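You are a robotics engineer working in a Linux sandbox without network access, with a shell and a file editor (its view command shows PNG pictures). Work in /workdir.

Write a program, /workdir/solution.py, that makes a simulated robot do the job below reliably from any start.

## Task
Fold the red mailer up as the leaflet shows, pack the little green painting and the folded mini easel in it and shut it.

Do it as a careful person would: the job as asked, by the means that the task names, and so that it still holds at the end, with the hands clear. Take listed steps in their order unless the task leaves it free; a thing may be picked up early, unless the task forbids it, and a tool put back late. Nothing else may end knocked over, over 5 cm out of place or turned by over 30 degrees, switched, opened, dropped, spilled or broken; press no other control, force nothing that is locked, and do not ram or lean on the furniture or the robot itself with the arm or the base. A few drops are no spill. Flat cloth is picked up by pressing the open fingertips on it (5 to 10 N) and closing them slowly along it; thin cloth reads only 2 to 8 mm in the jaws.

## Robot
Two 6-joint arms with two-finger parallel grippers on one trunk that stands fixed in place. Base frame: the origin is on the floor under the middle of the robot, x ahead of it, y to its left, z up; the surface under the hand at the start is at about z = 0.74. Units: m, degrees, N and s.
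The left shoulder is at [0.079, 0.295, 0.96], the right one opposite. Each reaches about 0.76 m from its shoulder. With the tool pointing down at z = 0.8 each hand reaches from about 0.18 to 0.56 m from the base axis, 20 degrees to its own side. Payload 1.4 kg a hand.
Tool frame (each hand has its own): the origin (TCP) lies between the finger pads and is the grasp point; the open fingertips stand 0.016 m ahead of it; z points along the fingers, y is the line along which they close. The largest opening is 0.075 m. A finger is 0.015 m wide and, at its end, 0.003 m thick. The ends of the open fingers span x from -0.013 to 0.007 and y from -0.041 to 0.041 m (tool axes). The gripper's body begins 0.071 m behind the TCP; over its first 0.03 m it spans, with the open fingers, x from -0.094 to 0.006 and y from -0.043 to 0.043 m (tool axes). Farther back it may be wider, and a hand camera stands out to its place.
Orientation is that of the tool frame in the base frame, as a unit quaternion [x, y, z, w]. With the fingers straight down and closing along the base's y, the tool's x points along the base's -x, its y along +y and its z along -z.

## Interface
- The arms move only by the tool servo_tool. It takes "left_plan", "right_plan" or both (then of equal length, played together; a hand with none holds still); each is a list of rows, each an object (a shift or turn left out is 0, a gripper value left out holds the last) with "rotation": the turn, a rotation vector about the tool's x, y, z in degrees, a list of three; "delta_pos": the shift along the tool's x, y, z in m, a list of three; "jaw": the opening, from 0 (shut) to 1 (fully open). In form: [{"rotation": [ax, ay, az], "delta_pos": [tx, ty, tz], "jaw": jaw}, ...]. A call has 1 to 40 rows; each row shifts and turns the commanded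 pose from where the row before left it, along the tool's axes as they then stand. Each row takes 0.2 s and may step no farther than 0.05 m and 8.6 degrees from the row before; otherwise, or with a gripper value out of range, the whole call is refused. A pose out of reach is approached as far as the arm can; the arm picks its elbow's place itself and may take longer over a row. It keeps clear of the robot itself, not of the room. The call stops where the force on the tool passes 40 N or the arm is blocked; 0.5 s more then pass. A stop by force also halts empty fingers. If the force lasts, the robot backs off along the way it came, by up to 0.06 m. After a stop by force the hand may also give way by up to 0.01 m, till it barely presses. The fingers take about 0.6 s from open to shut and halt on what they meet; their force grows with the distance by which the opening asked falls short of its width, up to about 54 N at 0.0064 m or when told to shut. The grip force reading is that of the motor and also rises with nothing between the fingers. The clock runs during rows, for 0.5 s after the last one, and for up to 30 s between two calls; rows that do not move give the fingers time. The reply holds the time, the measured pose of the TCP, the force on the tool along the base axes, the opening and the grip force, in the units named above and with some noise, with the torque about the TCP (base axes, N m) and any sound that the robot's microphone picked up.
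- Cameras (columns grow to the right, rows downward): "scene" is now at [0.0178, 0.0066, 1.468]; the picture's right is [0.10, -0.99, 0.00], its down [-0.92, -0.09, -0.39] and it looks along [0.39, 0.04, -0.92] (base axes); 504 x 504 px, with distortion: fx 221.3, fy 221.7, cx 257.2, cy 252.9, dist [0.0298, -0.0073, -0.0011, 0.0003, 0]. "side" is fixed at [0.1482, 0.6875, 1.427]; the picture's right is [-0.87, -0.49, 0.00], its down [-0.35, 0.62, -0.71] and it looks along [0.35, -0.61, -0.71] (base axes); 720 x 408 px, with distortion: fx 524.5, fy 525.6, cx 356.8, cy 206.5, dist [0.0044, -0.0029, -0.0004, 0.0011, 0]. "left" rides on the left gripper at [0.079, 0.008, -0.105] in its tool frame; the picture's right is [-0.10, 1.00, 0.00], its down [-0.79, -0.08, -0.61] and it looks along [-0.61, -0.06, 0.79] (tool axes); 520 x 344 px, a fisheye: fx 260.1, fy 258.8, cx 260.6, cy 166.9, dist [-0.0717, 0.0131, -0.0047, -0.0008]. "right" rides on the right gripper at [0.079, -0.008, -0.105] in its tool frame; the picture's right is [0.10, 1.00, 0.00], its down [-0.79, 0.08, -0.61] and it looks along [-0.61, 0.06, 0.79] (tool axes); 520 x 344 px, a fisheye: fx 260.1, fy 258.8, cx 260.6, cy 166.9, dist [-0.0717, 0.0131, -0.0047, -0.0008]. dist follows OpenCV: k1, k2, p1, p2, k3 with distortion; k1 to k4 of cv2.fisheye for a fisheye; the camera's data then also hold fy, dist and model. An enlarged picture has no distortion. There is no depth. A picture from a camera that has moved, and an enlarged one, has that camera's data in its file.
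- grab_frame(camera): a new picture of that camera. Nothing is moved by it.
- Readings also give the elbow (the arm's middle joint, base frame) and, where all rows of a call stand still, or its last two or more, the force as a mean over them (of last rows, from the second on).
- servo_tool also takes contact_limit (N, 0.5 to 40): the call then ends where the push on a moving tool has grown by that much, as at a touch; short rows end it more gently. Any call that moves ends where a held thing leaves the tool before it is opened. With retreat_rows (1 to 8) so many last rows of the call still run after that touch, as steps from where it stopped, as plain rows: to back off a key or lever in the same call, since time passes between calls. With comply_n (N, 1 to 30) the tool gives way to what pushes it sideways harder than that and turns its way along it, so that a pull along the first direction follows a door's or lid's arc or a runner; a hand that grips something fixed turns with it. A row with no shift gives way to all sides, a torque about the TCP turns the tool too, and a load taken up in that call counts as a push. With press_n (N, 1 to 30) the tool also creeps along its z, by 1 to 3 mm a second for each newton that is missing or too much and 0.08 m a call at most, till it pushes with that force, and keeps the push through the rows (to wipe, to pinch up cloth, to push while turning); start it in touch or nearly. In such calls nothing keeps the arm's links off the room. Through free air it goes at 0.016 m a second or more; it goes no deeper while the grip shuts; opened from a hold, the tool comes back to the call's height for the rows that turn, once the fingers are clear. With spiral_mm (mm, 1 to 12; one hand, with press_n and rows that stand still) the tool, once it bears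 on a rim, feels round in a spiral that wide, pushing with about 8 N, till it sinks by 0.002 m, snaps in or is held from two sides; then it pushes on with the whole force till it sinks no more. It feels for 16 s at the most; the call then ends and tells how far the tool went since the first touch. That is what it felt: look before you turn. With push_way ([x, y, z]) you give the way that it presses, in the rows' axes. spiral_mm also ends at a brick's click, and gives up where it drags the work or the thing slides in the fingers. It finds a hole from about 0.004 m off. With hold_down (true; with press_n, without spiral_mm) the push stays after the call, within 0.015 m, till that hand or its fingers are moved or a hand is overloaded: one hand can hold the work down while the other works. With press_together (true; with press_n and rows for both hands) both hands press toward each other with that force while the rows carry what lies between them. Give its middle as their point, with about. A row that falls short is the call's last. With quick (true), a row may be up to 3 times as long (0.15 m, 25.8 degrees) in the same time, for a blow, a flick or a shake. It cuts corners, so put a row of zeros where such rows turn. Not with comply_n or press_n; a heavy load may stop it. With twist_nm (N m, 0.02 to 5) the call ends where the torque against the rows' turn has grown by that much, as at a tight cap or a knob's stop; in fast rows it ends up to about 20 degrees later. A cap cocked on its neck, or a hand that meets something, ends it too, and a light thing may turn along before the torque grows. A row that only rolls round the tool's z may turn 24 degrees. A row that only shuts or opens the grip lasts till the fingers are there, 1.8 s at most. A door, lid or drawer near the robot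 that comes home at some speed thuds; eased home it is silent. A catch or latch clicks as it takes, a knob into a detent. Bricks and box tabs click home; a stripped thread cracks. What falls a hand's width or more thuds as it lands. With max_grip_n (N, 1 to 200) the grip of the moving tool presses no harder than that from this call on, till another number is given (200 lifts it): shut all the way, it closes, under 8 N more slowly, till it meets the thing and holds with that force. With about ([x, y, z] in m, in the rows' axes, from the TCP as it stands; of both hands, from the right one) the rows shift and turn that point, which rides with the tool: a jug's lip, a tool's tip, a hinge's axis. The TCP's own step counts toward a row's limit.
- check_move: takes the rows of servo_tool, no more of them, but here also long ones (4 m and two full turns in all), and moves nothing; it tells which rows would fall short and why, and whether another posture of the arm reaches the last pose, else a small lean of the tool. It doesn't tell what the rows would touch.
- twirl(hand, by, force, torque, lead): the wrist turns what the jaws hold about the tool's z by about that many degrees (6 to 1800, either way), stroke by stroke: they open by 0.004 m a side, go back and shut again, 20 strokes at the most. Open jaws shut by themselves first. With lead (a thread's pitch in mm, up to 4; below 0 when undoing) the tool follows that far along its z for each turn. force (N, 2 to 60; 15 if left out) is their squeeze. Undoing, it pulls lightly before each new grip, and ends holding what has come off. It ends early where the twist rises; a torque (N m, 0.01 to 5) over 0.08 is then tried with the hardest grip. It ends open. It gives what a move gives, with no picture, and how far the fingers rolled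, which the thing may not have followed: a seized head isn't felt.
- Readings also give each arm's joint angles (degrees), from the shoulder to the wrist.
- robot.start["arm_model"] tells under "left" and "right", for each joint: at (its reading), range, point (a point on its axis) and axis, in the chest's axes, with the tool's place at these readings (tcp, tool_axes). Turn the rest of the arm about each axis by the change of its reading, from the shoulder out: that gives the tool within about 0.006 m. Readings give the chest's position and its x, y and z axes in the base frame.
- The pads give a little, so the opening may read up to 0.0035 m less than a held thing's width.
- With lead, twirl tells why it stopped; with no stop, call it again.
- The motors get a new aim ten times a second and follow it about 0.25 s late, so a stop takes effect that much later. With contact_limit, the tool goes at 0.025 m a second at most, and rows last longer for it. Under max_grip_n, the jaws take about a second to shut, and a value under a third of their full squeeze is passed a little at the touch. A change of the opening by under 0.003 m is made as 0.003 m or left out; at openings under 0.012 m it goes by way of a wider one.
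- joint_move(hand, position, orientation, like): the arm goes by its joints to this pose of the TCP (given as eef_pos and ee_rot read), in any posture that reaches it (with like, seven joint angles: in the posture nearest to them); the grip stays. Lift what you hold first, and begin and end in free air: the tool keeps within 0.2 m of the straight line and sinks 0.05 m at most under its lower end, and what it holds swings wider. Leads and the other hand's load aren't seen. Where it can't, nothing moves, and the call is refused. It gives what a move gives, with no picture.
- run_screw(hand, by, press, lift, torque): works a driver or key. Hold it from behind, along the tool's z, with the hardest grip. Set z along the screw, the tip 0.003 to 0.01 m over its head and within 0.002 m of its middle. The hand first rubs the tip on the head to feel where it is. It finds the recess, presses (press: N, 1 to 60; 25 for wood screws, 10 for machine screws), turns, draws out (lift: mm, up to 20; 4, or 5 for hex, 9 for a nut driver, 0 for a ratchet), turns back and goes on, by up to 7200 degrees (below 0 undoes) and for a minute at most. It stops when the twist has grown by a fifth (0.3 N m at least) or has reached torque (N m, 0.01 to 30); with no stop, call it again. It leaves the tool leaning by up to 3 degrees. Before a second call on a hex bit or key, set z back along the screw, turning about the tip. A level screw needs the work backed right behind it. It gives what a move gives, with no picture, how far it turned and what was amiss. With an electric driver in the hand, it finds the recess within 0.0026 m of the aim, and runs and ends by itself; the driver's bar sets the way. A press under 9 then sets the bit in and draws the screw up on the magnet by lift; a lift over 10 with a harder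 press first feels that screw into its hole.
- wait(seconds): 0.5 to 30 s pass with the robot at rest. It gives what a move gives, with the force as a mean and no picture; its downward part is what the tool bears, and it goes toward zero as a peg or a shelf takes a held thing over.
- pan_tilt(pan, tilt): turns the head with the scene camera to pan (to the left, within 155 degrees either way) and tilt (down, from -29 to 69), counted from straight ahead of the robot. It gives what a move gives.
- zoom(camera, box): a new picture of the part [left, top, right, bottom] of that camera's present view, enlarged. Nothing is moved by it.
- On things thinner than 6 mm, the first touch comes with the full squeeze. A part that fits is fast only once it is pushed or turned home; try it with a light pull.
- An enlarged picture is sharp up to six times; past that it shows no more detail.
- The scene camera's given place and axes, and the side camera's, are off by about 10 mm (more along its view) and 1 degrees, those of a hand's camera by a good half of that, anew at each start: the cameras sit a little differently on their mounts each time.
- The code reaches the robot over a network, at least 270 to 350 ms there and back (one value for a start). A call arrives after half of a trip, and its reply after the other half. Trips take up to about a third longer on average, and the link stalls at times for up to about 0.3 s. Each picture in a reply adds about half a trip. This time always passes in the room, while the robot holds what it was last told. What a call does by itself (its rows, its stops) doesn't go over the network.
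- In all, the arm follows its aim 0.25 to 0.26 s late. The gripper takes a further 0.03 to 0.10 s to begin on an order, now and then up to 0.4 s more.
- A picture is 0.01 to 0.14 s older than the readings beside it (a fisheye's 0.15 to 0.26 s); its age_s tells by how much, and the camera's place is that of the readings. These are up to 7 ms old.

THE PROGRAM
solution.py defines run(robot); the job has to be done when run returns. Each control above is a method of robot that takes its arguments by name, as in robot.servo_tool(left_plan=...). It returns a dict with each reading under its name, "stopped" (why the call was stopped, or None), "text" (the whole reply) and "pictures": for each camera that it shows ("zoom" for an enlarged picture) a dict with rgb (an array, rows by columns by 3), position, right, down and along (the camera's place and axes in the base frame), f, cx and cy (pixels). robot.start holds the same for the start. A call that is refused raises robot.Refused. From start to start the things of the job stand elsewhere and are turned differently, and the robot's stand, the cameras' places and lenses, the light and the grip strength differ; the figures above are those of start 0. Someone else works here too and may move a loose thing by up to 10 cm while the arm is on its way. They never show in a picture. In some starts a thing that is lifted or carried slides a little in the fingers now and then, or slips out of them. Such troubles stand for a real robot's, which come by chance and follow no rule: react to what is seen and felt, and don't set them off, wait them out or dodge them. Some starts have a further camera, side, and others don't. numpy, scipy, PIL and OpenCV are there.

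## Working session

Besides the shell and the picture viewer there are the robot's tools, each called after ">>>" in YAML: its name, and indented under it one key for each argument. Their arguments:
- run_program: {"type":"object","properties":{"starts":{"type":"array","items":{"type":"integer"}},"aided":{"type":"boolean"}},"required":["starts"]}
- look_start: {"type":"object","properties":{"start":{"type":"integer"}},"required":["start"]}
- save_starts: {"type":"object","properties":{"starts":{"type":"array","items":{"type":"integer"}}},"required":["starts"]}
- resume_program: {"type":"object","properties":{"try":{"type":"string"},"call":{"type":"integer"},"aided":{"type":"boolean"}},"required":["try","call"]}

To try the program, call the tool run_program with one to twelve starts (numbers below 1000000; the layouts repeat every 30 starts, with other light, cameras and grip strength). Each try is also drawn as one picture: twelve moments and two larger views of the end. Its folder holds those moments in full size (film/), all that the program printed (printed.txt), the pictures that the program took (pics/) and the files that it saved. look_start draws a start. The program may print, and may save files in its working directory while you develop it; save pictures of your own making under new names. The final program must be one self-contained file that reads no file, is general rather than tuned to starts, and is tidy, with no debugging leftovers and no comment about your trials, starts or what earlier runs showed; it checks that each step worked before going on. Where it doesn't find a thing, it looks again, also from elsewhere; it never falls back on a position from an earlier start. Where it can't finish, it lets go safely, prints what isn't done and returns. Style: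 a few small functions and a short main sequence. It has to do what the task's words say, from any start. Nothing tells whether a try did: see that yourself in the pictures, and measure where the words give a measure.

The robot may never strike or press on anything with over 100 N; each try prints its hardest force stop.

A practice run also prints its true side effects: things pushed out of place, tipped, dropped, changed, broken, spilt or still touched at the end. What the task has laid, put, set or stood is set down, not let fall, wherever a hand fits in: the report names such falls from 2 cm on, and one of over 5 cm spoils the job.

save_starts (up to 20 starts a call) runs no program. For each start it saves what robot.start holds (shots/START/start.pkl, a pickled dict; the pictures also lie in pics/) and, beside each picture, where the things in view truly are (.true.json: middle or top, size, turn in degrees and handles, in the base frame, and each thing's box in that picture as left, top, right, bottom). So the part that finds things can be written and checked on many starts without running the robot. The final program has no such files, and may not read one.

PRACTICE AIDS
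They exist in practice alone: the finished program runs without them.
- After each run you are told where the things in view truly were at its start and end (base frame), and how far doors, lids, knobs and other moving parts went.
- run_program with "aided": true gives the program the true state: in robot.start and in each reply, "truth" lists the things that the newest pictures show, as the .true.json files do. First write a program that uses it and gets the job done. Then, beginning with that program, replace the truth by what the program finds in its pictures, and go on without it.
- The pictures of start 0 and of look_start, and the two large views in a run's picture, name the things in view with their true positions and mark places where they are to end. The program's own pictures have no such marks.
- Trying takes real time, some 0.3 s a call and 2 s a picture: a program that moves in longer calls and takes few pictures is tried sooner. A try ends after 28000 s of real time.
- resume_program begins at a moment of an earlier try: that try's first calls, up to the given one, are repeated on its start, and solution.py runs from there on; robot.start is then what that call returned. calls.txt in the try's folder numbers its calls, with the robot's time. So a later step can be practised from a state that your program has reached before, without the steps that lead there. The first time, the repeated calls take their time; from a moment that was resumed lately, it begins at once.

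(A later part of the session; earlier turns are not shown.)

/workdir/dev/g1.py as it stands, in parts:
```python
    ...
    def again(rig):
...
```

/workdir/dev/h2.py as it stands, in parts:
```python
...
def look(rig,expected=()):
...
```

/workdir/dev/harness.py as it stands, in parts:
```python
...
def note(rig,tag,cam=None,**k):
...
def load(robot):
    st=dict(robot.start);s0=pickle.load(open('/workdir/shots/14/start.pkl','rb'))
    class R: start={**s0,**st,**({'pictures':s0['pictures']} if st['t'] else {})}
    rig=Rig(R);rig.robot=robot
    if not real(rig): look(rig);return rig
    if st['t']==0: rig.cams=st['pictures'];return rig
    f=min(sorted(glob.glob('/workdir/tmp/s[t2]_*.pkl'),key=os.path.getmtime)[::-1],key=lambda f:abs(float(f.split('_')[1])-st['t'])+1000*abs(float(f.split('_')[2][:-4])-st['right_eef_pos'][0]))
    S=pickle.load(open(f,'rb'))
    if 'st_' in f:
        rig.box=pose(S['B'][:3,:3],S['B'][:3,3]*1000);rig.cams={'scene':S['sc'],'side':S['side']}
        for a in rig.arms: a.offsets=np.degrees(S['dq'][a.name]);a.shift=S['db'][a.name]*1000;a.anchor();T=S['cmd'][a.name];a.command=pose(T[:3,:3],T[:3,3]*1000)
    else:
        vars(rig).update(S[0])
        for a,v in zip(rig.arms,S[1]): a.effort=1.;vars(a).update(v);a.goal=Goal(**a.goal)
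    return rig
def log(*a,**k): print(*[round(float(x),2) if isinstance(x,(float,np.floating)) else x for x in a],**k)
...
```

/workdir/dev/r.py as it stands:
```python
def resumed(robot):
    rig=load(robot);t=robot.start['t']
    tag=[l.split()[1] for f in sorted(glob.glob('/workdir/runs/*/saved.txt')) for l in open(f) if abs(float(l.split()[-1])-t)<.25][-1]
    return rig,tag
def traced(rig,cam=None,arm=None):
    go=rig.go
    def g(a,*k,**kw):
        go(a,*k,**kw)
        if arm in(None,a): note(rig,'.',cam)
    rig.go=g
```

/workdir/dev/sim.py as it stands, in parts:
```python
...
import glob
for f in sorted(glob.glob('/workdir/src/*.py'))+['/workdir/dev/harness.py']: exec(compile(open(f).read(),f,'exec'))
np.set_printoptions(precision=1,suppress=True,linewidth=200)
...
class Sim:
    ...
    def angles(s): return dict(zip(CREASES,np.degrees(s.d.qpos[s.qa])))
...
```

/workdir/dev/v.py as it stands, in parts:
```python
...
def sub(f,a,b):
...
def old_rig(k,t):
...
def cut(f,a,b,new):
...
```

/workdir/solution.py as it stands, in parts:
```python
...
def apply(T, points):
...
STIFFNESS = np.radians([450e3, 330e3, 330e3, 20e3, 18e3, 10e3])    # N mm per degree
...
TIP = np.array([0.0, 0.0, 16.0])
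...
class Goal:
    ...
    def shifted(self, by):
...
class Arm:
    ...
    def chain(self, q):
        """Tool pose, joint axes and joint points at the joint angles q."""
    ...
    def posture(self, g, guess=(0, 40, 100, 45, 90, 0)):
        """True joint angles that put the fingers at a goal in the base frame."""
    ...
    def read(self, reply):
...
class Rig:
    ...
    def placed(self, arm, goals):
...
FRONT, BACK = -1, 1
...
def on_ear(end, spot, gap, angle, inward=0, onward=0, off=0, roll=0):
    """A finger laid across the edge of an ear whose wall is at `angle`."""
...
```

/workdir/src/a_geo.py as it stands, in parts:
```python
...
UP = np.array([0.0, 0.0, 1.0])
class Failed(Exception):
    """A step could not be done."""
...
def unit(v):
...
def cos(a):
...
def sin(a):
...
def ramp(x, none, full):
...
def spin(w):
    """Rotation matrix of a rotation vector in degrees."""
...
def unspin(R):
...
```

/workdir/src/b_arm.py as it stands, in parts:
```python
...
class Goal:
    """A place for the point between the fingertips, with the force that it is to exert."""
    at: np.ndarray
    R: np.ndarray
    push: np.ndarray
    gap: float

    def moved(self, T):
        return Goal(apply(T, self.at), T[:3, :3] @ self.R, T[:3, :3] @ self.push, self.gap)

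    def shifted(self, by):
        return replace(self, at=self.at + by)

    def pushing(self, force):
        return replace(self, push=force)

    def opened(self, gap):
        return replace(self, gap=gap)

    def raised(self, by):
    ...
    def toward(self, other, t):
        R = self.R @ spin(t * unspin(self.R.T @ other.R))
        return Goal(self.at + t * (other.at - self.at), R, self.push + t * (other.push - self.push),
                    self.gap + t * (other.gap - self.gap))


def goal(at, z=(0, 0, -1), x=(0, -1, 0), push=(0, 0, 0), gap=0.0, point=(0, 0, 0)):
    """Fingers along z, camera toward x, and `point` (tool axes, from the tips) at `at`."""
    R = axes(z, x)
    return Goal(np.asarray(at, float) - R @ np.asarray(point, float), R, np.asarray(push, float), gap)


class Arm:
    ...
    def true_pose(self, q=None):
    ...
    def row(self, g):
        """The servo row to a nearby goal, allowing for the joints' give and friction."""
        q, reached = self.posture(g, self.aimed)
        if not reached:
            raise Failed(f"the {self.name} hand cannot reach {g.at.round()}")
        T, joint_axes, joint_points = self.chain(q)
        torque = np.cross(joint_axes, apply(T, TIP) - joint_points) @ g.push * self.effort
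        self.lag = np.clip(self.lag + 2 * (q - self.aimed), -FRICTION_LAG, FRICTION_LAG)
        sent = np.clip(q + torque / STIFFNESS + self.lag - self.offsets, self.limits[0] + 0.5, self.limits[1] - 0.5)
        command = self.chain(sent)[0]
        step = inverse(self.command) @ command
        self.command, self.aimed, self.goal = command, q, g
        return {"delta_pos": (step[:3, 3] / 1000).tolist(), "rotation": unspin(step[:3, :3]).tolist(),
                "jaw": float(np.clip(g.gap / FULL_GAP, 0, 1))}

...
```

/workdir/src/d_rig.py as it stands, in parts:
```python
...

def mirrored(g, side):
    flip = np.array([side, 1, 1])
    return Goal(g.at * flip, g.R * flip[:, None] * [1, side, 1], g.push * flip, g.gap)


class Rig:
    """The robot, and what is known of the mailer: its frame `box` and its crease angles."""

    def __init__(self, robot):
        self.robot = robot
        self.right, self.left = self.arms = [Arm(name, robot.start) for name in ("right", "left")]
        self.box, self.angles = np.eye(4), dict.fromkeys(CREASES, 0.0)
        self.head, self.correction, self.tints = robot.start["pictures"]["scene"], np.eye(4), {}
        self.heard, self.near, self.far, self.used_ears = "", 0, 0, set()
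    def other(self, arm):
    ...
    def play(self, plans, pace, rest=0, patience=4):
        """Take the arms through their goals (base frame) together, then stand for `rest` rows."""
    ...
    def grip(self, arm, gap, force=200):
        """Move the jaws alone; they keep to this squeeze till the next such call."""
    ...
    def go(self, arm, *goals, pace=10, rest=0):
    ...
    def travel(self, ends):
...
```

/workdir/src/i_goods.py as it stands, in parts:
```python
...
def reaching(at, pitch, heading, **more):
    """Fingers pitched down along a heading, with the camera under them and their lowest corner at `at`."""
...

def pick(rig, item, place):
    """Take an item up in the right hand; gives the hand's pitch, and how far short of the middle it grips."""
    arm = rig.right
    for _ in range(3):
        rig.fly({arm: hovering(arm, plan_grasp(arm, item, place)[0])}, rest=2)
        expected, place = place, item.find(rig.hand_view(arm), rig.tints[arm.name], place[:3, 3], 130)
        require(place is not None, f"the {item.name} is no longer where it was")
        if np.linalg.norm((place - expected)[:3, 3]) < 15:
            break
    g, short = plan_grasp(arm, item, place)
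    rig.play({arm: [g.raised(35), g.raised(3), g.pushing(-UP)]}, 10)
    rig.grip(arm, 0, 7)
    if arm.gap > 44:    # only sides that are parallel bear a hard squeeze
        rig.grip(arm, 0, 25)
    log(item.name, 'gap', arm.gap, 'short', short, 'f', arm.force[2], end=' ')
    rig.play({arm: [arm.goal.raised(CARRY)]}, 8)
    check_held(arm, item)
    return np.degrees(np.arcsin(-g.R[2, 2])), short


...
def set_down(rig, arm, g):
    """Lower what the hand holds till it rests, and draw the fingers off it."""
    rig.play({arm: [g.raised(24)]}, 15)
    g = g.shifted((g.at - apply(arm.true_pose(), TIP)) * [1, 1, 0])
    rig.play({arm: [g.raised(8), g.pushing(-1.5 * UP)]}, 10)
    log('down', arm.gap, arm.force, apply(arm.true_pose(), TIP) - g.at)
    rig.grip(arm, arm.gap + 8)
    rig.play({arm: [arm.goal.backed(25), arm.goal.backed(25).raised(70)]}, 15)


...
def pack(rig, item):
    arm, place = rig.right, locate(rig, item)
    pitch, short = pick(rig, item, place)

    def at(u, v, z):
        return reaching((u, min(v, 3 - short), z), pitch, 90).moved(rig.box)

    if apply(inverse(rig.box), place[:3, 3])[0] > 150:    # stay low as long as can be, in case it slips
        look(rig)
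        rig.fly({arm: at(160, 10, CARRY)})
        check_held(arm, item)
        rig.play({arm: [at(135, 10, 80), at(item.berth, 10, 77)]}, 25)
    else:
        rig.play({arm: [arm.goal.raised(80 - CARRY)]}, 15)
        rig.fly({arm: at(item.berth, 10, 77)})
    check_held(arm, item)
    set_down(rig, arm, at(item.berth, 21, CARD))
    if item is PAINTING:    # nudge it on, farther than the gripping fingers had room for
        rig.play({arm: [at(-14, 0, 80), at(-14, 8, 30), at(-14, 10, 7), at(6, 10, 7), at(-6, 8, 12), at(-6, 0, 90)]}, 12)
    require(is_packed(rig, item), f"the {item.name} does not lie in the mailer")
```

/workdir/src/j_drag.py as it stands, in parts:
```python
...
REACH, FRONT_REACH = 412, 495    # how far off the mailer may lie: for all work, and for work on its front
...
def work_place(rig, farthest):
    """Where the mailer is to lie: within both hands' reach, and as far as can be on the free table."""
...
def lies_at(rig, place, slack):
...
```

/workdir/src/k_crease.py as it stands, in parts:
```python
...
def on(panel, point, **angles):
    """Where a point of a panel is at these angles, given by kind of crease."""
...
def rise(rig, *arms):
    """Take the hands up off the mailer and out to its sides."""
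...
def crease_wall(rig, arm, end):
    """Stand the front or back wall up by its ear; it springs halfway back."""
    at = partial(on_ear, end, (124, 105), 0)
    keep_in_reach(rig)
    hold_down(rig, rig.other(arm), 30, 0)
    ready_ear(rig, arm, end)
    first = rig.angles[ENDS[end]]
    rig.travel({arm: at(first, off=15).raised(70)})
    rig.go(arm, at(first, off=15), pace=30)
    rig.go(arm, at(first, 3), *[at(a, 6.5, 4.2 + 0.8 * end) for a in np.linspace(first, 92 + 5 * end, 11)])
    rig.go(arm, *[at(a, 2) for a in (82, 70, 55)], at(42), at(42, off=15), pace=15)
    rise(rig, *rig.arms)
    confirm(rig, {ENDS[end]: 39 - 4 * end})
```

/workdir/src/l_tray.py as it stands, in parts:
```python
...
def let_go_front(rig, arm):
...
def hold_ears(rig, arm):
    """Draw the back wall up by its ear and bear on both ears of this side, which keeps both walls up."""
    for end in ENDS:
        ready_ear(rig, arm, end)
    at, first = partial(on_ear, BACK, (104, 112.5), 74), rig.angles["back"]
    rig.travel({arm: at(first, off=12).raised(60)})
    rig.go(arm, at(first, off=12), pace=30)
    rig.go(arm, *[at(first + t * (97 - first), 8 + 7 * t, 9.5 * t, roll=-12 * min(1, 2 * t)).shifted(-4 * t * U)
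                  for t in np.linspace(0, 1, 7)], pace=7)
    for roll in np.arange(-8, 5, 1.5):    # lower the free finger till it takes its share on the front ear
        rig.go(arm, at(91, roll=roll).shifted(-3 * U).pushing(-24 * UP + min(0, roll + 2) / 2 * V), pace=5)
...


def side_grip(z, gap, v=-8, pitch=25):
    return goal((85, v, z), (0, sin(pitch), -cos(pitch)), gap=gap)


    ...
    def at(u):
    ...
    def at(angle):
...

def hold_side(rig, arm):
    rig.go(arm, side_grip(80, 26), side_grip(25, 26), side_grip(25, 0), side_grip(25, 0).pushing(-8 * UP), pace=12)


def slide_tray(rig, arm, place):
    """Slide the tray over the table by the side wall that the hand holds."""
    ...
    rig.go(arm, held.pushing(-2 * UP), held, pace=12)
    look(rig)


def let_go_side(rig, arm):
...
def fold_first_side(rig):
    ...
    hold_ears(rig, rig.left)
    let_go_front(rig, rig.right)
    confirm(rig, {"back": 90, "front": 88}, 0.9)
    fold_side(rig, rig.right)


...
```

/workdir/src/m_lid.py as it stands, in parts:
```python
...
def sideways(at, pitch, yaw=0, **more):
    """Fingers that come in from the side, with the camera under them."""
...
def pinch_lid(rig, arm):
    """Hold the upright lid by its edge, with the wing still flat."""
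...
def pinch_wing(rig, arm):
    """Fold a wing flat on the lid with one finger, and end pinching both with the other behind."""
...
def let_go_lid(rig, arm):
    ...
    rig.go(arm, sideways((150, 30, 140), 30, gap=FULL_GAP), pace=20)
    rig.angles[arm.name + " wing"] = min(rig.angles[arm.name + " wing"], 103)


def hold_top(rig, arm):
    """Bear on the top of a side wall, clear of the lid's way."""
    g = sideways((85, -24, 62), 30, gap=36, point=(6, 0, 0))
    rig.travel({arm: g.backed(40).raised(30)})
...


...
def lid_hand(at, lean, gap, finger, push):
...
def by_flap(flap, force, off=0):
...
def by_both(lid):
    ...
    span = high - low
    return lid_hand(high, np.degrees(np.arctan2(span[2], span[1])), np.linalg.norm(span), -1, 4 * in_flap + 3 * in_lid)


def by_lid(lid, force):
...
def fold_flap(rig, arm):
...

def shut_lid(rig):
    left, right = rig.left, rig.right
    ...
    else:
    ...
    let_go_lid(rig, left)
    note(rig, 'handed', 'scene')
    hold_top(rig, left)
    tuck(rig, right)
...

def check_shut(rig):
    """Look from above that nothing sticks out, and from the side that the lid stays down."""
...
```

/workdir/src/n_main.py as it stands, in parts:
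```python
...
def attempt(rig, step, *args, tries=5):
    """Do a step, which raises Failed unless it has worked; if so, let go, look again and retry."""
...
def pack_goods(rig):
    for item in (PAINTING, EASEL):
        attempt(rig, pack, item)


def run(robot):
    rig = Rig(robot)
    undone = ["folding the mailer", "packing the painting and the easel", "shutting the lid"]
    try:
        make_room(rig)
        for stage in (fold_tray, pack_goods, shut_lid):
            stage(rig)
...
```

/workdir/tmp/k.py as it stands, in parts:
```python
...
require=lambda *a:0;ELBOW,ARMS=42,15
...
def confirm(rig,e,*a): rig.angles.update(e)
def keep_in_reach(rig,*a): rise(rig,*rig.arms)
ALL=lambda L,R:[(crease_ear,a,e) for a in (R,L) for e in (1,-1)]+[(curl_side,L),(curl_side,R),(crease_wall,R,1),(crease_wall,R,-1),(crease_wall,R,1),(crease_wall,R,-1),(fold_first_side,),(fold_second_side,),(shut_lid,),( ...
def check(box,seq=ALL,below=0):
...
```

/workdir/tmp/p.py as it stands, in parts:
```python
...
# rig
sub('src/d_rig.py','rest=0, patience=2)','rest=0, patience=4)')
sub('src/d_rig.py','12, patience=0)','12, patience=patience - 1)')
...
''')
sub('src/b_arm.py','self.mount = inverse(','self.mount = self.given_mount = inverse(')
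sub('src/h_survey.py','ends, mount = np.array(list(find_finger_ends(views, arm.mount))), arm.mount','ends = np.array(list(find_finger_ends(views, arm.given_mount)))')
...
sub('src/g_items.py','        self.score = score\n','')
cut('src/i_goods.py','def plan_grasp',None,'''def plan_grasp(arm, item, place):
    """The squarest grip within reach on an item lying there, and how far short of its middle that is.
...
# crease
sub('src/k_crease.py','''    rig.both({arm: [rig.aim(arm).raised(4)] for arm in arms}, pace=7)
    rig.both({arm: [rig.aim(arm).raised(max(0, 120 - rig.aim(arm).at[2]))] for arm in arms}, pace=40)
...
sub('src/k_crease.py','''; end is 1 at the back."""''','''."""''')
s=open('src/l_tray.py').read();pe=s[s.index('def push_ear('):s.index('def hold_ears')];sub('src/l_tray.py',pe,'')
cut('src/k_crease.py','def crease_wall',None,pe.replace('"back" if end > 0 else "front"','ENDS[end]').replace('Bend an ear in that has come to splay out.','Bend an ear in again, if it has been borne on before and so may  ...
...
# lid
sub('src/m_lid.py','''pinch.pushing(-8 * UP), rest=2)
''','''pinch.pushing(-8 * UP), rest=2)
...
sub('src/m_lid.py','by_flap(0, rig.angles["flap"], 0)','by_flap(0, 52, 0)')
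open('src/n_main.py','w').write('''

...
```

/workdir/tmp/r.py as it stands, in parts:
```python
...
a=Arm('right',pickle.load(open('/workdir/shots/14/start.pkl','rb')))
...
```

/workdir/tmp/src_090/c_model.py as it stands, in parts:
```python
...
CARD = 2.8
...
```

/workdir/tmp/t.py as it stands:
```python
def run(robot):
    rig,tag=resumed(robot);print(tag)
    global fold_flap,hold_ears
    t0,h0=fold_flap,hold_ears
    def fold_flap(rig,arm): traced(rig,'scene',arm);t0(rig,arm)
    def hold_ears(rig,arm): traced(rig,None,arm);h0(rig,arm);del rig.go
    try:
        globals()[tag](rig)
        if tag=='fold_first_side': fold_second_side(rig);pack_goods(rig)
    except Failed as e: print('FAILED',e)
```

>>> resume_program:
  try: "092_start42"
  call: 251
  aided: true

```text
start 42: the program ran to its end; ended at 700 s after 43 calls; force stops 1, the hardest at 48 N; side effects: mailer right inner is still touched; mailer left back ear is still touched; picture: runs/096_start42/film.png
truly, at the start (base frame, m): red mailer middle [0.404, 0.097, 0.741], turned -74.0 degrees; little green painting middle [0.337, -0.159, 0.748], turned 163.0 degrees; red mailer inside top [0.408, 0.098, 0.743], turned -74.0 degrees; folded mini easel middle [0.527, -0.196, 0.749], turned -141.0 degrees; red mailer left front ear middle [0.292, 0.179, 0.741], turned to -0.0 degrees (shut 90.0, open 0.0); red mailer front wall middle [0.322, 0.073, 0.741], turned to 0.0 degrees (shut 90.0, open 0.0); red mailer left outer wall middle [0.371, 0.21, 0.741], turned to -0.0 degrees (shut 90.0, open 0.0); red mailer left wall top middle [0.362, 0.242, 0.741], turned to 0.0 degrees (shut 90.0, open 0.0); red mailer left inner wall middle [0.353, 0.273, 0.741], turned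 to 0.0 degrees (shut 90.0, open 0.0); red mailer left back ear middle [0.455, 0.226, 0.741], turned to 0.0 degrees (shut 90.0, open 0.0); red mailer back wall middle [0.487, 0.121, 0.741], turned to -0.0 degrees (shut 90.0, open 0.0); red mailer right front ear middle [0.353, -0.032, 0.741], turned to -0.0 degrees (shut 90.0, open 0.0); red mailer right outer wall middle [0.437, -0.016, 0.741], turned to -0.0 degrees (shut 90.0, open 0.0); catch beaker middle [0.335, 0.415, 0.775], turned -90.0 degrees; red mailer right wall top middle [0.446, -0.048, 0.741], turned to 0.0 degrees (shut 90.0, open 0.0); red mailer left lid wing middle [0.541, 0.24, 0.741], turned to 0.0 degrees (shut 90.0, open 0.0)
truly, at the end (base frame, m): red mailer middle [0.405, 0.014, 0.741], turned -89.0 degrees; little green painting middle [0.416, -0.471, 0.748], turned 64.0 degrees; red mailer inside top [0.409, 0.014, 0.743], turned -89.0 degrees; folded mini easel middle [0.411, -0.386, 0.749], turned -102.0 degrees; red mailer right wall top middle [0.406, -0.07, 0.804], turned to 8.3 degrees (shut 90.0, open 0.0); red mailer right inner wall middle [0.406, -0.042, 0.815], turned to 61.6 degrees (shut 90.0, open 0.0); red mailer left back ear middle [0.448, 0.102, 0.777], turned to 83.8 degrees (shut 90.0, open 0.0); red mailer right outer wall middle [0.406, -0.073, 0.771], turned to 93.6 degrees (shut 90.0, open 0.0); red mailer right front ear middle [0.351, -0.07, 0.779], turned to 95.8 degrees (shut 90.0, open 0.0); red mailer right back ear middle [0.45, -0.067, 0.777], turned to 99.0 degrees (shut 90.0, open 0.0); red mailer left outer wall middle [0.403, 0.132, 0.742], turned to 0.9 degrees (shut 90.0, open 0.0); red mailer left front ear middle [0.348, 0.103, 0.779], turned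 to 76.8 degrees (shut 90.0, open 0.0); red mailer back wall middle [0.473, 0.014, 0.769], turned to 67.9 degrees (shut 90.0, open 0.0); red mailer left wall top middle [0.403, 0.164, 0.743], turned to 2.2 degrees (shut 90.0, open 0.0); red mailer left lid wing middle [0.504, 0.113, 0.848], turned to 0.2 degrees (shut 90.0, open 0.0); red mailer right lid wing middle [0.506, -0.084, 0.848], turned to 0.1 degrees (shut 90.0, open 0.0)
truly, parts that move: red mailer left front ear turns from 90 (shut) to 0 (open) degrees: -0 at the start, -0 to 90.5 on the way, 76.8 at the end; red mailer front wall turns from 90 (shut) to 0 (open) degrees: 0 at the start, 0 to 87.3 on the way, 80.6 at the end; red mailer left outer wall turns from 90 (shut) to 0 (open) degrees: -0 at the start, -0 to 3.5 on the way, 0.9 at the end; red mailer left wall top turns from 90 (shut) to 0 (open) degrees: 0 at the start, 0 to 2.2 on the way, 2.2 at the end; red mailer left inner wall turns from 90 (shut) to 0 (open) degrees: 0 at the start, 0 to 10.5 on the way, 10.4 at the end; red mailer left back ear turns from 90 (shut) to 0 (open) degrees: 0 at the start, 0 to 99.6 on the way, 83.8 at the end; red mailer back wall turns from 90 (shut) to 0 (open) degrees: -0 at the start, -0 to 81.4 on the way, 67.9 at the end; red mailer right front ear turns from 90 (shut) to 0 (open) degrees: -0 at the start, -0 to 140.3 on the way, 95.8 at the end
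fold_first_side
#17 fold_first_side 1 2 y0  front=85 ri=8  | g 2 0 f 12 29
   . front=87 back=35 rfe=81 rbe=91 lfe=90 lbe=90 | R[-1 -1 -2] f[0 -1 11] g2.5 L[2 -4 -3] f[0 -1 2] g74.0
   . back=80 lbe=86 | R[-1 -1 -2] f[0 0 9] g2.5 L[6 13 -2] f[1 3 12] g74.2
   . back=79 | R[-1 -1 -2] f[0 -1 10] g2.5 L[6 6 -7] f[1 2 17] g74.2
off 29.53    . li=10 | R[-1 -1 -2] f[0 0 10] g2.5 L[6 6 -7] f[1 2 17] g74.2
off 31.72    . lbe=89 | R[-1 -1 -2] f[0 -1 11] g2.5 L[6 5 -7] f[1 2 16] g74.2
off 30.64    . back=81 lfe=86 | R[-1 -1 -2] f[-1 -1 12] g2.5 L[7 4 -7] f[-1 5 16] g74.0
off -2.21 #18 fold_first_side 0 -0 y0  back=81 lbe=96  | g 12 74 f 12 18
   raised front=50 back=78 rfe=91 ro=77 rt=7 ri=18 lfe=77 lbe=99 lo=3 | R[-4 -3 0] f[1 0 -2] g49.5 L[9 7 -8] f[-1 1 14] g74.2
   >> stopped in row 9 (right hand): the force on the tool passed its limit at 48 N (the readings are from after the stop); the commanded pose is now the measured one
FAILED stopped in row 9 (right hand): the force on the tool passed its limit at 48 N (the readings are from after the stop); the commanded pose is now the measured one
```

```bash
cd /workdir && head -8 runs/090_start5/printed.txt | cut -c1-200; grep -A20 "^def hold_ears" runs/090_start5/solution.py | tail -21 | head -12; grep "^def on_ear" -A8 runs/090_start5/solution.py | tail -7; cat > tmp/x.py <<'E'
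exec(open('/workdir/dev/v.py').read())
t=[l.split()[2] for l in open('runs/092_start42/saved.txt') if 'first' in l][0]
rig=old_rig(42,t);a=rig.left;print(rig.box[:3,3],a.offsets)
g=rig.placed(a,[on_ear(BACK,(104,112.5),74,97,15,9.5,roll=-12).shifted(-4*U)])[0]
q=a.posture(g)[0];T,ax,pt=a.chain(q);tq=np.cross(ax,apply(T,TIP)-pt)@g.push
print(q,tq/STIFFNESS,a.limits,g.push)
J=np.cross(ax,apply(T,TIP)-pt);C=lambda A,B:A.T@np.diag(np.radians(1/STIFFNESS))@B
print(C(J,J))
for y in (37,-37):
    P=apply(T,TIP+(6,y,-18));K=np.cross(ax,P-pt);print(P,'\n',C(K,K),'\n',C(K,J),'\n',C(K,J)@g.push)
E
python3 tmp/x.py
```

```text
 | box 0 0 y-0 t0 | back=47 lbe=73 | g 2.4 61.5 f 14 20
 | box 0 0 y-0 t0 | lbe=91 | g 2.2 0.0 f 12 3
off -21 | box 0 0 y0 t0 | front=88 back=92 rfe=75 rbe=91 rt=2 lfe=91 lbe=100 lt=2 | R[ 0 -2 -4] f[ 1  0 12] g2.2 m-60 L[ 0 -9 -7] f[ 1  2 22] g69.2 m-461
opened | box 0 0 y0 t0 | back=90 lbe=103 | R[ 0 -2 -4] f[ 1  0 10] g2.2 m-20 L[-2 -7 -5] f[ 1 -3 23] g72.2 m149
let go | box 0 0 y0 t0 | back=91 lbe=105 li=10 | R[ 0  2 -1] f[ 0 -3 -1] g12.2 m30 L[-2 -8 -6] f[ 1 -3 22] g72.2 m69
 | box 0 0 y-0 t0 | lbe=105 back=91 | g 12.2 72.2 f 12 23
pushed | box 0 0 y0 t0 | front=87 rfe=90 lbe=107 | R[-1  5 -1] f[ 0  0 -1] g54.2 m30 L[-1 -7 -6] f[ 0 -2 21] g72.2 m9
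up | box -1 1 y0 t0 | front=85 back=92 rw=-3 ro=81 rt=7 ri=17 lbe=109 | R[-2 -2 -1] f[ 1  0 -1] g50.2 m0 L[-1 -8 -7] f[-1 -1 20] g72.2 m-22
def hold_ears(rig, arm):
    """Draw the back wall up by its ear and bear on both ears of this side, which keeps both walls up."""
    at, first = partial(on_ear, 1, (105, 112.5), 69), rig.angles["back"]
    rig.travel({arm: at(first, off=12).raised(60)})
    rig.go(arm, at(first, off=12), pace=30)
    rig.go(arm, *[at(first + t * (96 - first), 8 + 5 * t, 9.5 * t, roll=-12 * min(1, 2 * t))
                  for t in np.linspace(0, 1, 7)], pace=7)
    rig.go(arm, at(92).pushing(-24 * UP - 2 * V), pace=5)
    for _ in range(4):
        off = load_centre(rig, arm)
        note(rig, 'off %.0f' % off, 'left')
        if abs(off) < 22:
    at = on("right back ear", (*spot, CARD / 2), back=angle, ear=97)
    out, flip, R = unit((at - (0, 56.5, CARD / 2)) * [0, 1, 1]), np.array([1, end, 1]), spin(U * roll)
    pitch, flank = np.interp(angle, (0, 60), (42, 30)), gap / 2 or np.interp(angle, (50, 70), (-5, 5))
    along, across = (-cos(pitch), 0.3 * (gap > 0), -sin(pitch)), (sin(pitch), 0, -cos(pitch))
    return goal((at + off * out) * flip, R @ along, R @ across, (onward * np.cross(U, out) - inward * out) * flip, gap,
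                point=(6, -end * flank, -18))

[400.8   2.6 740. ] [-0.   0.3  0.1  2.6 -1.   1. ]
[ 20.8  27.4 133.8 -23.5  45.6 -33.6] [0.1 1.2 0.9 7.2 3.7 0.3] [[-148.  -88.    2.  -88.    2. -118.]
 [ 173.  118.  175.   88.  178.  118.]] [ -2.1  -0.  -17.6]
[[ 3.2  0.2  1. ]
 [ 0.2  1.2 -1.1]
 [ 1.  -1.1  1.7]]
[424.6  82.8 796. ] 
 [[ 3.   0.1  1.6]
 [ 0.1  1.5 -1.1]
 [ 1.6 -1.1  1.9]] 
 [[ 3.1  0.1  1. ]
 [ 0.3  1.4 -1.2]
 [ 1.5 -1.   1.8]] 
 [-24.9  20.  -34.3]
[353.5  62.7 800.4] 
 [[ 2.9  0.1  0.4]
 [ 0.1  0.9 -0.9]
 [ 0.4 -0.9  1.4]] 
 [[ 3.1  0.2  1. ]
 [ 0.1  1.  -0.9]
 [ 0.4 -1.   1.5]] 
 [-23.4  16.3 -26.5]
```

```bash
cd /workdir && cat > tmp/x.py <<'E'
exec(open('/workdir/dev/v.py').read())
sub('src/b_arm.py','''    """A place for the point between the fingertips, with the force that it is to exert."""''','''    """A place for the point between the fingertips, and a force to exert at `contact` (tool axes, from there)."""''')
sub('src/b_arm.py','''    gap: float

    def moved(self, T):
        return Goal(apply(T, self.at), T[:3, :3] @ self.R, T[:3, :3] @ self.push, self.gap)
''','''    gap: float
    contact: tuple = (0, 0, 0)

    def moved(self, T):
        return replace(self, at=apply(T, self.at), R=T[:3, :3] @ self.R, push=T[:3, :3] @ self.push)
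''')
cut('src/b_arm.py','        R = self.R @ spin(t * unspin','def goal','''        blend = {name: (1 - t) * np.array(getattr(self, name)) + t * np.array(getattr(other, name))
                 for name in ("at", "push", "gap", "contact")}
        return Goal(R=self.R @ spin(t * unspin(self.R.T @ other.R)), **blend)


''')
sub('src/b_arm.py','np.asarray(push, float), gap)','np.asarray(push, float), gap, point)')
sub('src/b_arm.py','np.cross(joint_axes, apply(T, TIP) - joint_points) @ g.push','np.cross(joint_axes, apply(T, TIP + g.contact) - joint_points) @ g.push')
cut('src/d_rig.py','def mirrored','class Rig','''def mirrored(g, side):
    flip, swap = np.array([side, 1, 1]), np.array([1, side, 1])
    return Goal(g.at * flip, g.R * flip[:, None] * swap, g.push * flip, g.gap, g.contact * swap)


''')
sub('src/k_crease.py','at(a, 6.5, 4.2 + 0.8 * end)','at(a, 7.2, 4.8 + 0.8 * end)')
cut('src/l_tray.py','    rig.go(arm, *[at(first + t * (97','def side_grip','''    rig.go(arm, *[at(first + t * (94 - first), 8 + 6 * t, 8.5 * t, roll=-10 * min(1, 2 * t))
                  for t in np.linspace(0, 1, 7)], pace=7)
    for roll in (-5, -3, -1.5, 0, 1.5, 3, 4.5):    # lower the free finger till it takes its share on the front ear
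        g = at(91, roll=roll).pushing(-26 * UP - 2.5 * V)
        rig.go(arm, replace(g, contact=np.multiply(g.contact, (1, ramp(roll, 0, -5), 1))), pace=5)
        log('off', rig.box[:3, 0] @ arm.moment / max(arm.force[2], 8), end=' ')
        if rig.box[:3, 0] @ arm.moment <= 5 * arm.force[2]:
            return
    raise Failed("the fingers do not bear on both ears")


''')
sub('src/l_tray.py','''    let_go_front(rig, rig.right)
    confirm(rig, {"back": 90, "front": 88}, 0.9)''','''    let_go_front(rig, rig.right)
    confirm(rig, {"back": 90, "front": 88}, 0.92)''')
sub('src/m_lid.py','''    return lid_hand(high, np.degrees(np.arctan2(span[2], span[1])), np.linalg.norm(span), -1, 4 * in_flap + 3 * in_lid)''','''    g = lid_hand(high, np.degrees(np.arctan2(span[2], span[1])), np.linalg.norm(span), -1, 5 * in_flap + 3 * in_lid)
    return replace(g, contact=(6, 0, 0))''')
sub('src/m_lid.py','''    note(rig, 'handed', 'scene')
''','''    look(rig)
''')
sub('dev/harness.py','a.goal=Goal(**a.goal)','a.goal=Goal(**a.goal)')
E
python3 tmp/x.py; python3 tmp/k.py "[(380,10,-91),(412,10,-91)]"; ./mk2 dev/h2.py dev/r.py tmp/t.py; python3 dev/mont.py 4 390 $(ls runs/095_start38/pics/*.png | tail -17 | sed -n '1p;2p;4p;5p;6p;11p;15p;17p')
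```

```text
(380, 10, -91) 
(412, 10, -91) 
```

>>> resume_program:
  try: "092_start42"
  call: 251
  aided: true

```text
start 42: the program ran to its end; ended at 930 s after 159 calls; force stops 0; side effects: none; picture: runs/097_start42/film.png
truly, at the start (base frame, m): red mailer middle [0.404, 0.097, 0.741], turned -74.0 degrees; little green painting middle [0.337, -0.159, 0.748], turned 163.0 degrees; red mailer inside top [0.408, 0.098, 0.743], turned -74.0 degrees; folded mini easel middle [0.527, -0.196, 0.749], turned -141.0 degrees; red mailer left front ear middle [0.292, 0.179, 0.741], turned to -0.0 degrees (shut 90.0, open 0.0); red mailer front wall middle [0.322, 0.073, 0.741], turned to 0.0 degrees (shut 90.0, open 0.0); red mailer left outer wall middle [0.371, 0.21, 0.741], turned to -0.0 degrees (shut 90.0, open 0.0); red mailer left wall top middle [0.362, 0.242, 0.741], turned to 0.0 degrees (shut 90.0, open 0.0); red mailer left inner wall middle [0.353, 0.273, 0.741], turned to 0.0 degrees (shut 90.0, open 0.0); red mailer left back ear middle [0.455, 0.226, 0.741], turned to 0.0 degrees (shut 90.0, open 0.0); red mailer back wall middle [0.487, 0.121, 0.741], turned to -0.0 degrees (shut 90.0, open 0.0); red mailer right front ear middle [0.353, -0.032, 0.741], turned to -0.0 degrees (shut 90.0, open 0.0); red mailer right outer wall middle [0.437, -0.016, 0.741], turned to -0.0 degrees (shut 90.0, open 0.0); catch beaker middle [0.335, 0.415, 0.775], turned -90.0 degrees; red mailer right wall top middle [0.446, -0.048, 0.741], turned to 0.0 degrees (shut 90.0, open 0.0); red mailer left lid wing middle [0.541, 0.24, 0.741], turned to 0.0 degrees (shut 90.0, open 0.0)
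truly, at the end (base frame, m): red mailer middle [0.396, 0.021, 0.741], turned -85.0 degrees; little green painting middle [0.412, -0.022, 0.751], turned 108.0 degrees; red mailer inside top [0.4, 0.021, 0.743], turned -85.0 degrees; folded mini easel middle [0.404, 0.032, 0.752], turned -91.0 degrees; catch beaker middle [0.335, 0.415, 0.775], turned -90.0 degrees; thumb nut middle [0.431, 0.415, 0.757], turned -90.0 degrees; drain hopper middle [0.335, 0.64, 0.765], turned -90.0 degrees; thumb nut middle [0.483, 0.415, 0.757], turned -90.0 degrees; spacer tube middle [0.529, 0.415, 0.787], turned -90.0 degrees; peg board middle [0.505, 0.415, 0.753], turned -90.0 degrees; spacer tube middle [0.579, 0.415, 0.787], turned -90.0 degrees; red mailer left lid wing middle [0.446, 0.124, 0.856], turned to -1.3 degrees (shut 90.0, open 0.0); red mailer left wall top middle [0.389, 0.106, 0.801], turned to 81.2 degrees (shut 90.0, open 0.0); red mailer left front ear middle [0.357, 0.103, 0.77], turned to 89.5 degrees (shut 90.0, open 0.0); red mailer left outer wall middle [0.388, 0.109, 0.771], turned to 89.6 degrees (shut 90.0, open 0.0); red mailer left inner wall middle [0.389, 0.102, 0.773], turned to 98.0 degrees (shut 90.0, open 0.0)
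truly, parts that move: red mailer left front ear turns from 90 (shut) to 0 (open) degrees: -0 at the start, -0 to 133.7 on the way, 89.5 at the end; red mailer front wall turns from 90 (shut) to 0 (open) degrees: 0 at the start, 0 to 89.3 on the way, 89.3 at the end; red mailer left outer wall turns from 90 (shut) to 0 (open) degrees: -0 at the start, -0 to 90.4 on the way, 89.6 at the end; red mailer left wall top turns from 90 (shut) to 0 (open) degrees: 0 at the start, 0 to 98 on the way, 81.2 at the end; red mailer left inner wall turns from 90 (shut) to 0 (open) degrees: 0 at the start, 0 to 106.8 on the way, 98 at the end; red mailer left back ear turns from 90 (shut) to 0 (open) degrees: 0 at the start, 0 to 147.7 on the way, 89.5 at the end; red mailer back wall turns from 90 (shut) to 0 (open) degrees: -0 at the start, -0 to 92.1 on the way, 89.3 at the end; red mailer right front ear turns from 90 (shut) to 0 (open) degrees: -0 at the start, -0 to 140.7 on the way, 89.5 at the end
fold_first_side
#17 fold_first_side 1 2 y0  front=86 ri=8  | g 2 0 f 14 28
   . front=87 back=36 rfe=81 rbe=91 lfe=90 lbe=87 | R[0 -1 -2] f[0 -1 11] g2.5 L[2 -4 -3] f[0 1 2] g74.0
   . back=87 lbe=78 | R[0 -1 -2] f[0 -1 11] g2.5 L[3 2 -1] f[2 3 11] g74.2
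   . back=90 lbe=83 li=10 | R[0 -1 -2] f[0 0 12] g2.5 L[3 -9 -8] f[2 -1 20] g74.0
off 38.53    . back=92 lbe=87 | R[-1 -1 -2] f[0 0 10] g2.5 L[3 -10 -9] f[4 -3 22] g74.0
off 34.27    .  | R[-1 -1 -2] f[-1 0 13] g2.5 L[2 -10 -8] f[2 0 22] g74.0
off 8.97    .  | R[-1 -1 -2] f[0 -1 13] g2.5 L[2 -9 -7] f[2 2 22] g74.0
off -22.71 #18 fold_first_side 0 0 y-0  back=91 li=7  | g 12 74 f 13 23
   raised front=85 rfe=91 ro=81 rt=7 ri=18 lbe=96 | R[-5 -2 0] f[-1 -1 -1] g49.8 L[1 -9 -7] f[-1 2 19] g74.0
   rolled ro=90 rt=68 ri=112 | R[-3 3 3] f[-3 2 1] g8.8 L[2 -9 -7] f[0 0 20] g74.0
   stroke rt=74 ri=106 | R[-3 1 1] f[1 -4 26] g9.0 L[2 -9 -8] f[-1 2 19] g74.0
   stroke front=84 rt=80 ri=100 lfe=80 lbe=88 | R[-3 -2 -5] f[-1 1 6] g9.5 L[3 -7 -8] f[-5 5 12] g73.7
#19 slide_tray -6 2 y0    ERR -1 3 y0 t1 lfe:94/71 lbe:93/75 | g 8 74 f 26 22
   raised front=86 back=89 rt=85 ri=96 lfe=91 lo=75 lt=9 li=19 | R[3 -5 -3] f[2 0 3] g8.5 L[-5 0 2] f[2 -1 1] g50.0
   rolled back=88 lo=90 lt=73 li=107 | R[0 -4 -3] f[-1 -1 4] g8.5 L[-6 4 3] f[-6 2 2] g8.8
   >> heard: click, click
   stroke front=88 lt=81 li=99 | R[-1 -5 -3] f[0 -1 5] g8.5 L[-5 1 -3] f[-2 1 6] g9.7
#20 slide_tray 8 2 y-0    lt:94/81 | g 8 4 f 7 25
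#21 fold_second_side -0 -0 y0    lt:96/81 | g 20 4 f 2 3
painting gap 0.0 short -0.0 f 4.7 Trying again: the painting is not in the hand.
#22 attempt 0 -0 y-0    | g 75 75 f 22 2
painting gap 51.7 short -0.0 f 6.2 #23 pack -0 -0 y-0    lt:96/81 | g 52 75 f 17 2
down 51.7 [-3.9 -1.4 11.7] [-1.7 -0.   0.2]
#24 is_packed 0 1 y0    lt:99/81 rt:98/83 | g 75 75 f 12 2
corners [  6.9 -21.2   0. ] [60.3 54.8 17. ]
easel gap 47.3 short 23.0 f 7.6 #25 pack -0 -0 y0    rt:99/83 | g 47 75 f 10 2
down 47.3 [-4.4 -3.  11.3] [-3.  -1.3  2. ]
#26 is_packed -14 9 y6    lt:102/81 | g 75 75 f 12 1
corners [-38.2 -37.    0. ] [10.3 56.8 18. ]
```

View /workdir/tmp/a.png

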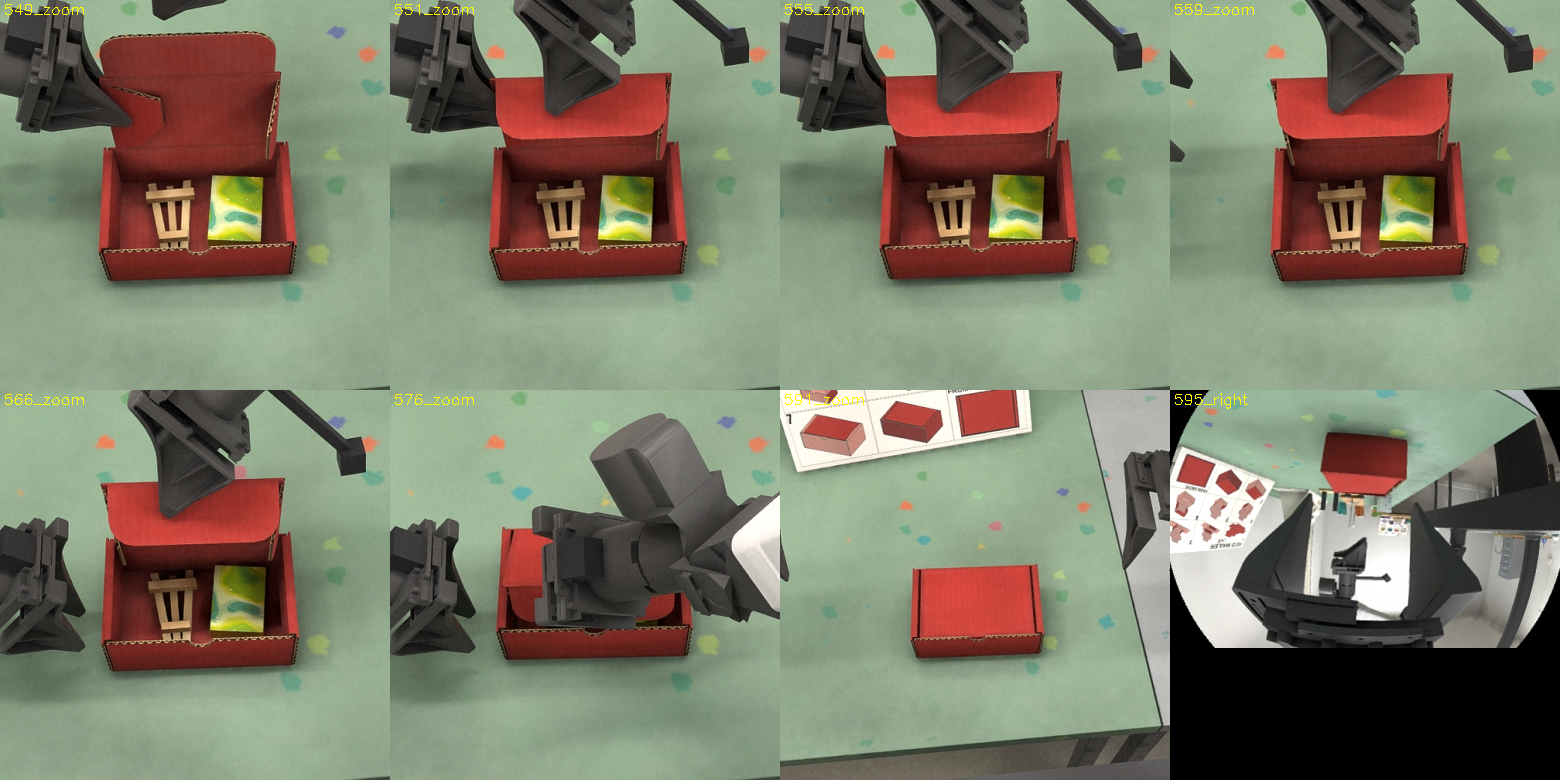

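```bash
cd /workdir && cat > tmp/x.py <<'E'
exec(open('/workdir/dev/v.py').read())
sub('src/m_lid.py','gap=36, point=(6, 0, 0))','gap=36, point=(6, 0, -9))')
sub('src/m_lid.py','sideways((85, -24, 62)','sideways((83, -24, 62)')
cut('src/m_lid.py','def shut_lid','def check_shut','''def open_lid(rig, arm):
    """Stand a lid that has sprung halfway open upright again."""
    def at(lid, u=45):
        return goal(on("lid", (u, 231, 38), back=90, lid=lid), (-cos(35), 0, -sin(35)))

    first = min(rig.angles["lid"], 55) + 8
    hold_top(rig, rig.other(arm))
    rig.travel({arm: at(first, 130)})
    rig.go(arm, *map(at, np.linspace(first, -12, 8)), rest=2)
    rig.go(arm, at(15), at(15, 130), pace=20)
    rise(rig, *rig.arms)
    look(rig, {"lid": 0, "flap": 40})
    require(rig.angles["lid"] < 12, "the lid does not open again")


def shut_lid(rig):
    left, right = rig.left, rig.right
    rise(rig, left, right)
    look(rig)
    if rig.angles["lid"] > 12:
        open_lid(rig, right)
    if rig.angles["left wing"] < 45:
        pinch_lid(rig, left)
        pinch_wing(rig, right)
        let_go_lid(rig, left)
        pinch_wing(rig, left)
        let_go_lid(rig, right)
    else:
        pinch_wing(rig, left)
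    fold_flap(rig, right)
    let_go_lid(rig, left)
    hold_top(rig, left)
    tuck(rig, right)
    check_shut(rig)


''')
sub('src/m_lid.py','''" wing"], 103)
''','''" wing"], 103)
    look(rig)
''')
sub('src/n_main.py','''        attempt(rig, pack, item)
''','''        attempt(rig, pack, item)
    attempt(rig, straighten_tray)


def shut_mailer(rig):
    attempt(rig, shut_lid)
''')
sub('src/n_main.py','pack_goods, shut_lid)','pack_goods, shut_mailer)')
open('src/l_tray.py','a').write('''

def straighten_tray(rig):
    if not lies_at(rig, work_place(rig, REACH), 1.6):
        rise(rig, rig.right)
        hold_side(rig, rig.right)
        slide_tray(rig, rig.right, work_place(rig, REACH))
        let_go_side(rig, rig.right)
''')
sub('src/l_tray.py','''def hold_side(rig, arm):
    rig.go(arm, side_grip(80, 26), side_grip(25, 26), side_grip(25, 0), side_grip(25, 0).pushing(-8 * UP), pace=12)
''','''def hold_side(rig, arm):
    rig.travel({arm: side_grip(85, 26)})
    rig.go(arm, side_grip(25, 26), side_grip(25, 0), side_grip(25, 0).pushing(-8 * UP), pace=12)
    require(5 < arm.gap < 13, f"the {arm.name} side wall is not between the fingers")
''')
sub('src/i_goods.py','''    rig.play({arm: [g.raised(35), g.raised(3), g.pushing(-UP)]}, 10)
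''','''    descend(rig, arm, g)
''')
sub('src/i_goods.py','''    log(item.name, 'gap\'''','''    short += (g.at - apply(arm.true_pose(), TIP)) @ unit(g.R[:, 2] * [1, 1, 0])
    log(item.name, 'gap\'''')
cut('src/i_goods.py','    rig.play({arm: [g.raised(24)]}, 15)','    rig.grip(arm, arm.gap + 8)','''    descend(rig, arm, g)
''')
sub('src/i_goods.py','def pick(','''def descend(rig, arm, g):
    """Come down lightly on a goal, making up for how far aside the fingers are found above it."""
    rig.play({arm: [g.raised(42), g.raised(24)]}, 15)
    aside = (apply(arm.true_pose(), TIP) - g.at) * [1, 1, 0]
    rig.play({arm: [g.shifted(-aside).raised(5), g.shifted(-aside).pushing(-UP)]}, 10)
    log('down', aside[:2], apply(arm.true_pose(), TIP) - g.at, 'f', arm.force[2], end=' ')


def pick(''')
sub('src/i_goods.py',"'short', short, 'f', arm.force[2], end=' ')","'short', short)")
sub('src/i_goods.py','''        return reaching((u, min(v, 3 - short), z), pitch, 90).moved(rig.box)''','''        return reaching((u, min(v - short, v + 18), z), pitch, 90).moved(rig.box)''')
s=open('src/i_goods.py').read()
s=s.replace('at(160, 10,','at(160, -10,').replace('at(135, 10,','at(135, -10,').replace('berth, 10, 77','berth, -10, 77').replace('berth, 21, CARD','berth, 1, CARD')
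s=s.replace('[at(-14, 0, 80), at(-14, 8, 30), at(-14, 10, 7), at(6, 10, 7), at(-6, 8, 12), at(-6, 0, 90)]','[at(-14, -8, 80), at(-14, 3, 7), at(6, 3, 7), at(-6, 3, 12), at(-6, -15, 90)]')
open('src/i_goods.py','w').write(s)
E
python3 tmp/x.py; sed -i 's/(shut_lid,),(let_go,)/(shut_lid,),(shut_lid,),(let_go,)/' tmp/k.py; python3 tmp/k.py "[(380,10,-91),(412,10,-91)]"; cat > tmp/t.py <<'E'
def run(robot):
    rig,tag=resumed(robot);print(tag)
    global tuck,open_lid
    t0,o0=tuck,open_lid
    def tuck(rig,arm):
        global tuck
        tuck=t0;note(rig,'held','scene');rig.angles.update(lid=90,flap=90);rig.go(arm,by_flap(80,0),by_flap(50,0,15),by_flap(0,0,15));rig.go(arm,*[by_lid(a,3).opened(0).shifted(25*V) for a in (0,20,40,60,85)]);rise(rig,*rig.arms)
    def open_lid(rig,arm): traced(rig,'scene',arm);o0(rig,arm);del rig.go
    try: attempt(rig,shut_lid,tries=2)
    except Failed as e: print('FAILED',e)
E
./mk2 dev/h2.py dev/r.py tmp/t.py
```

```text
(380, 10, -91) 
(412, 10, -91) 
```

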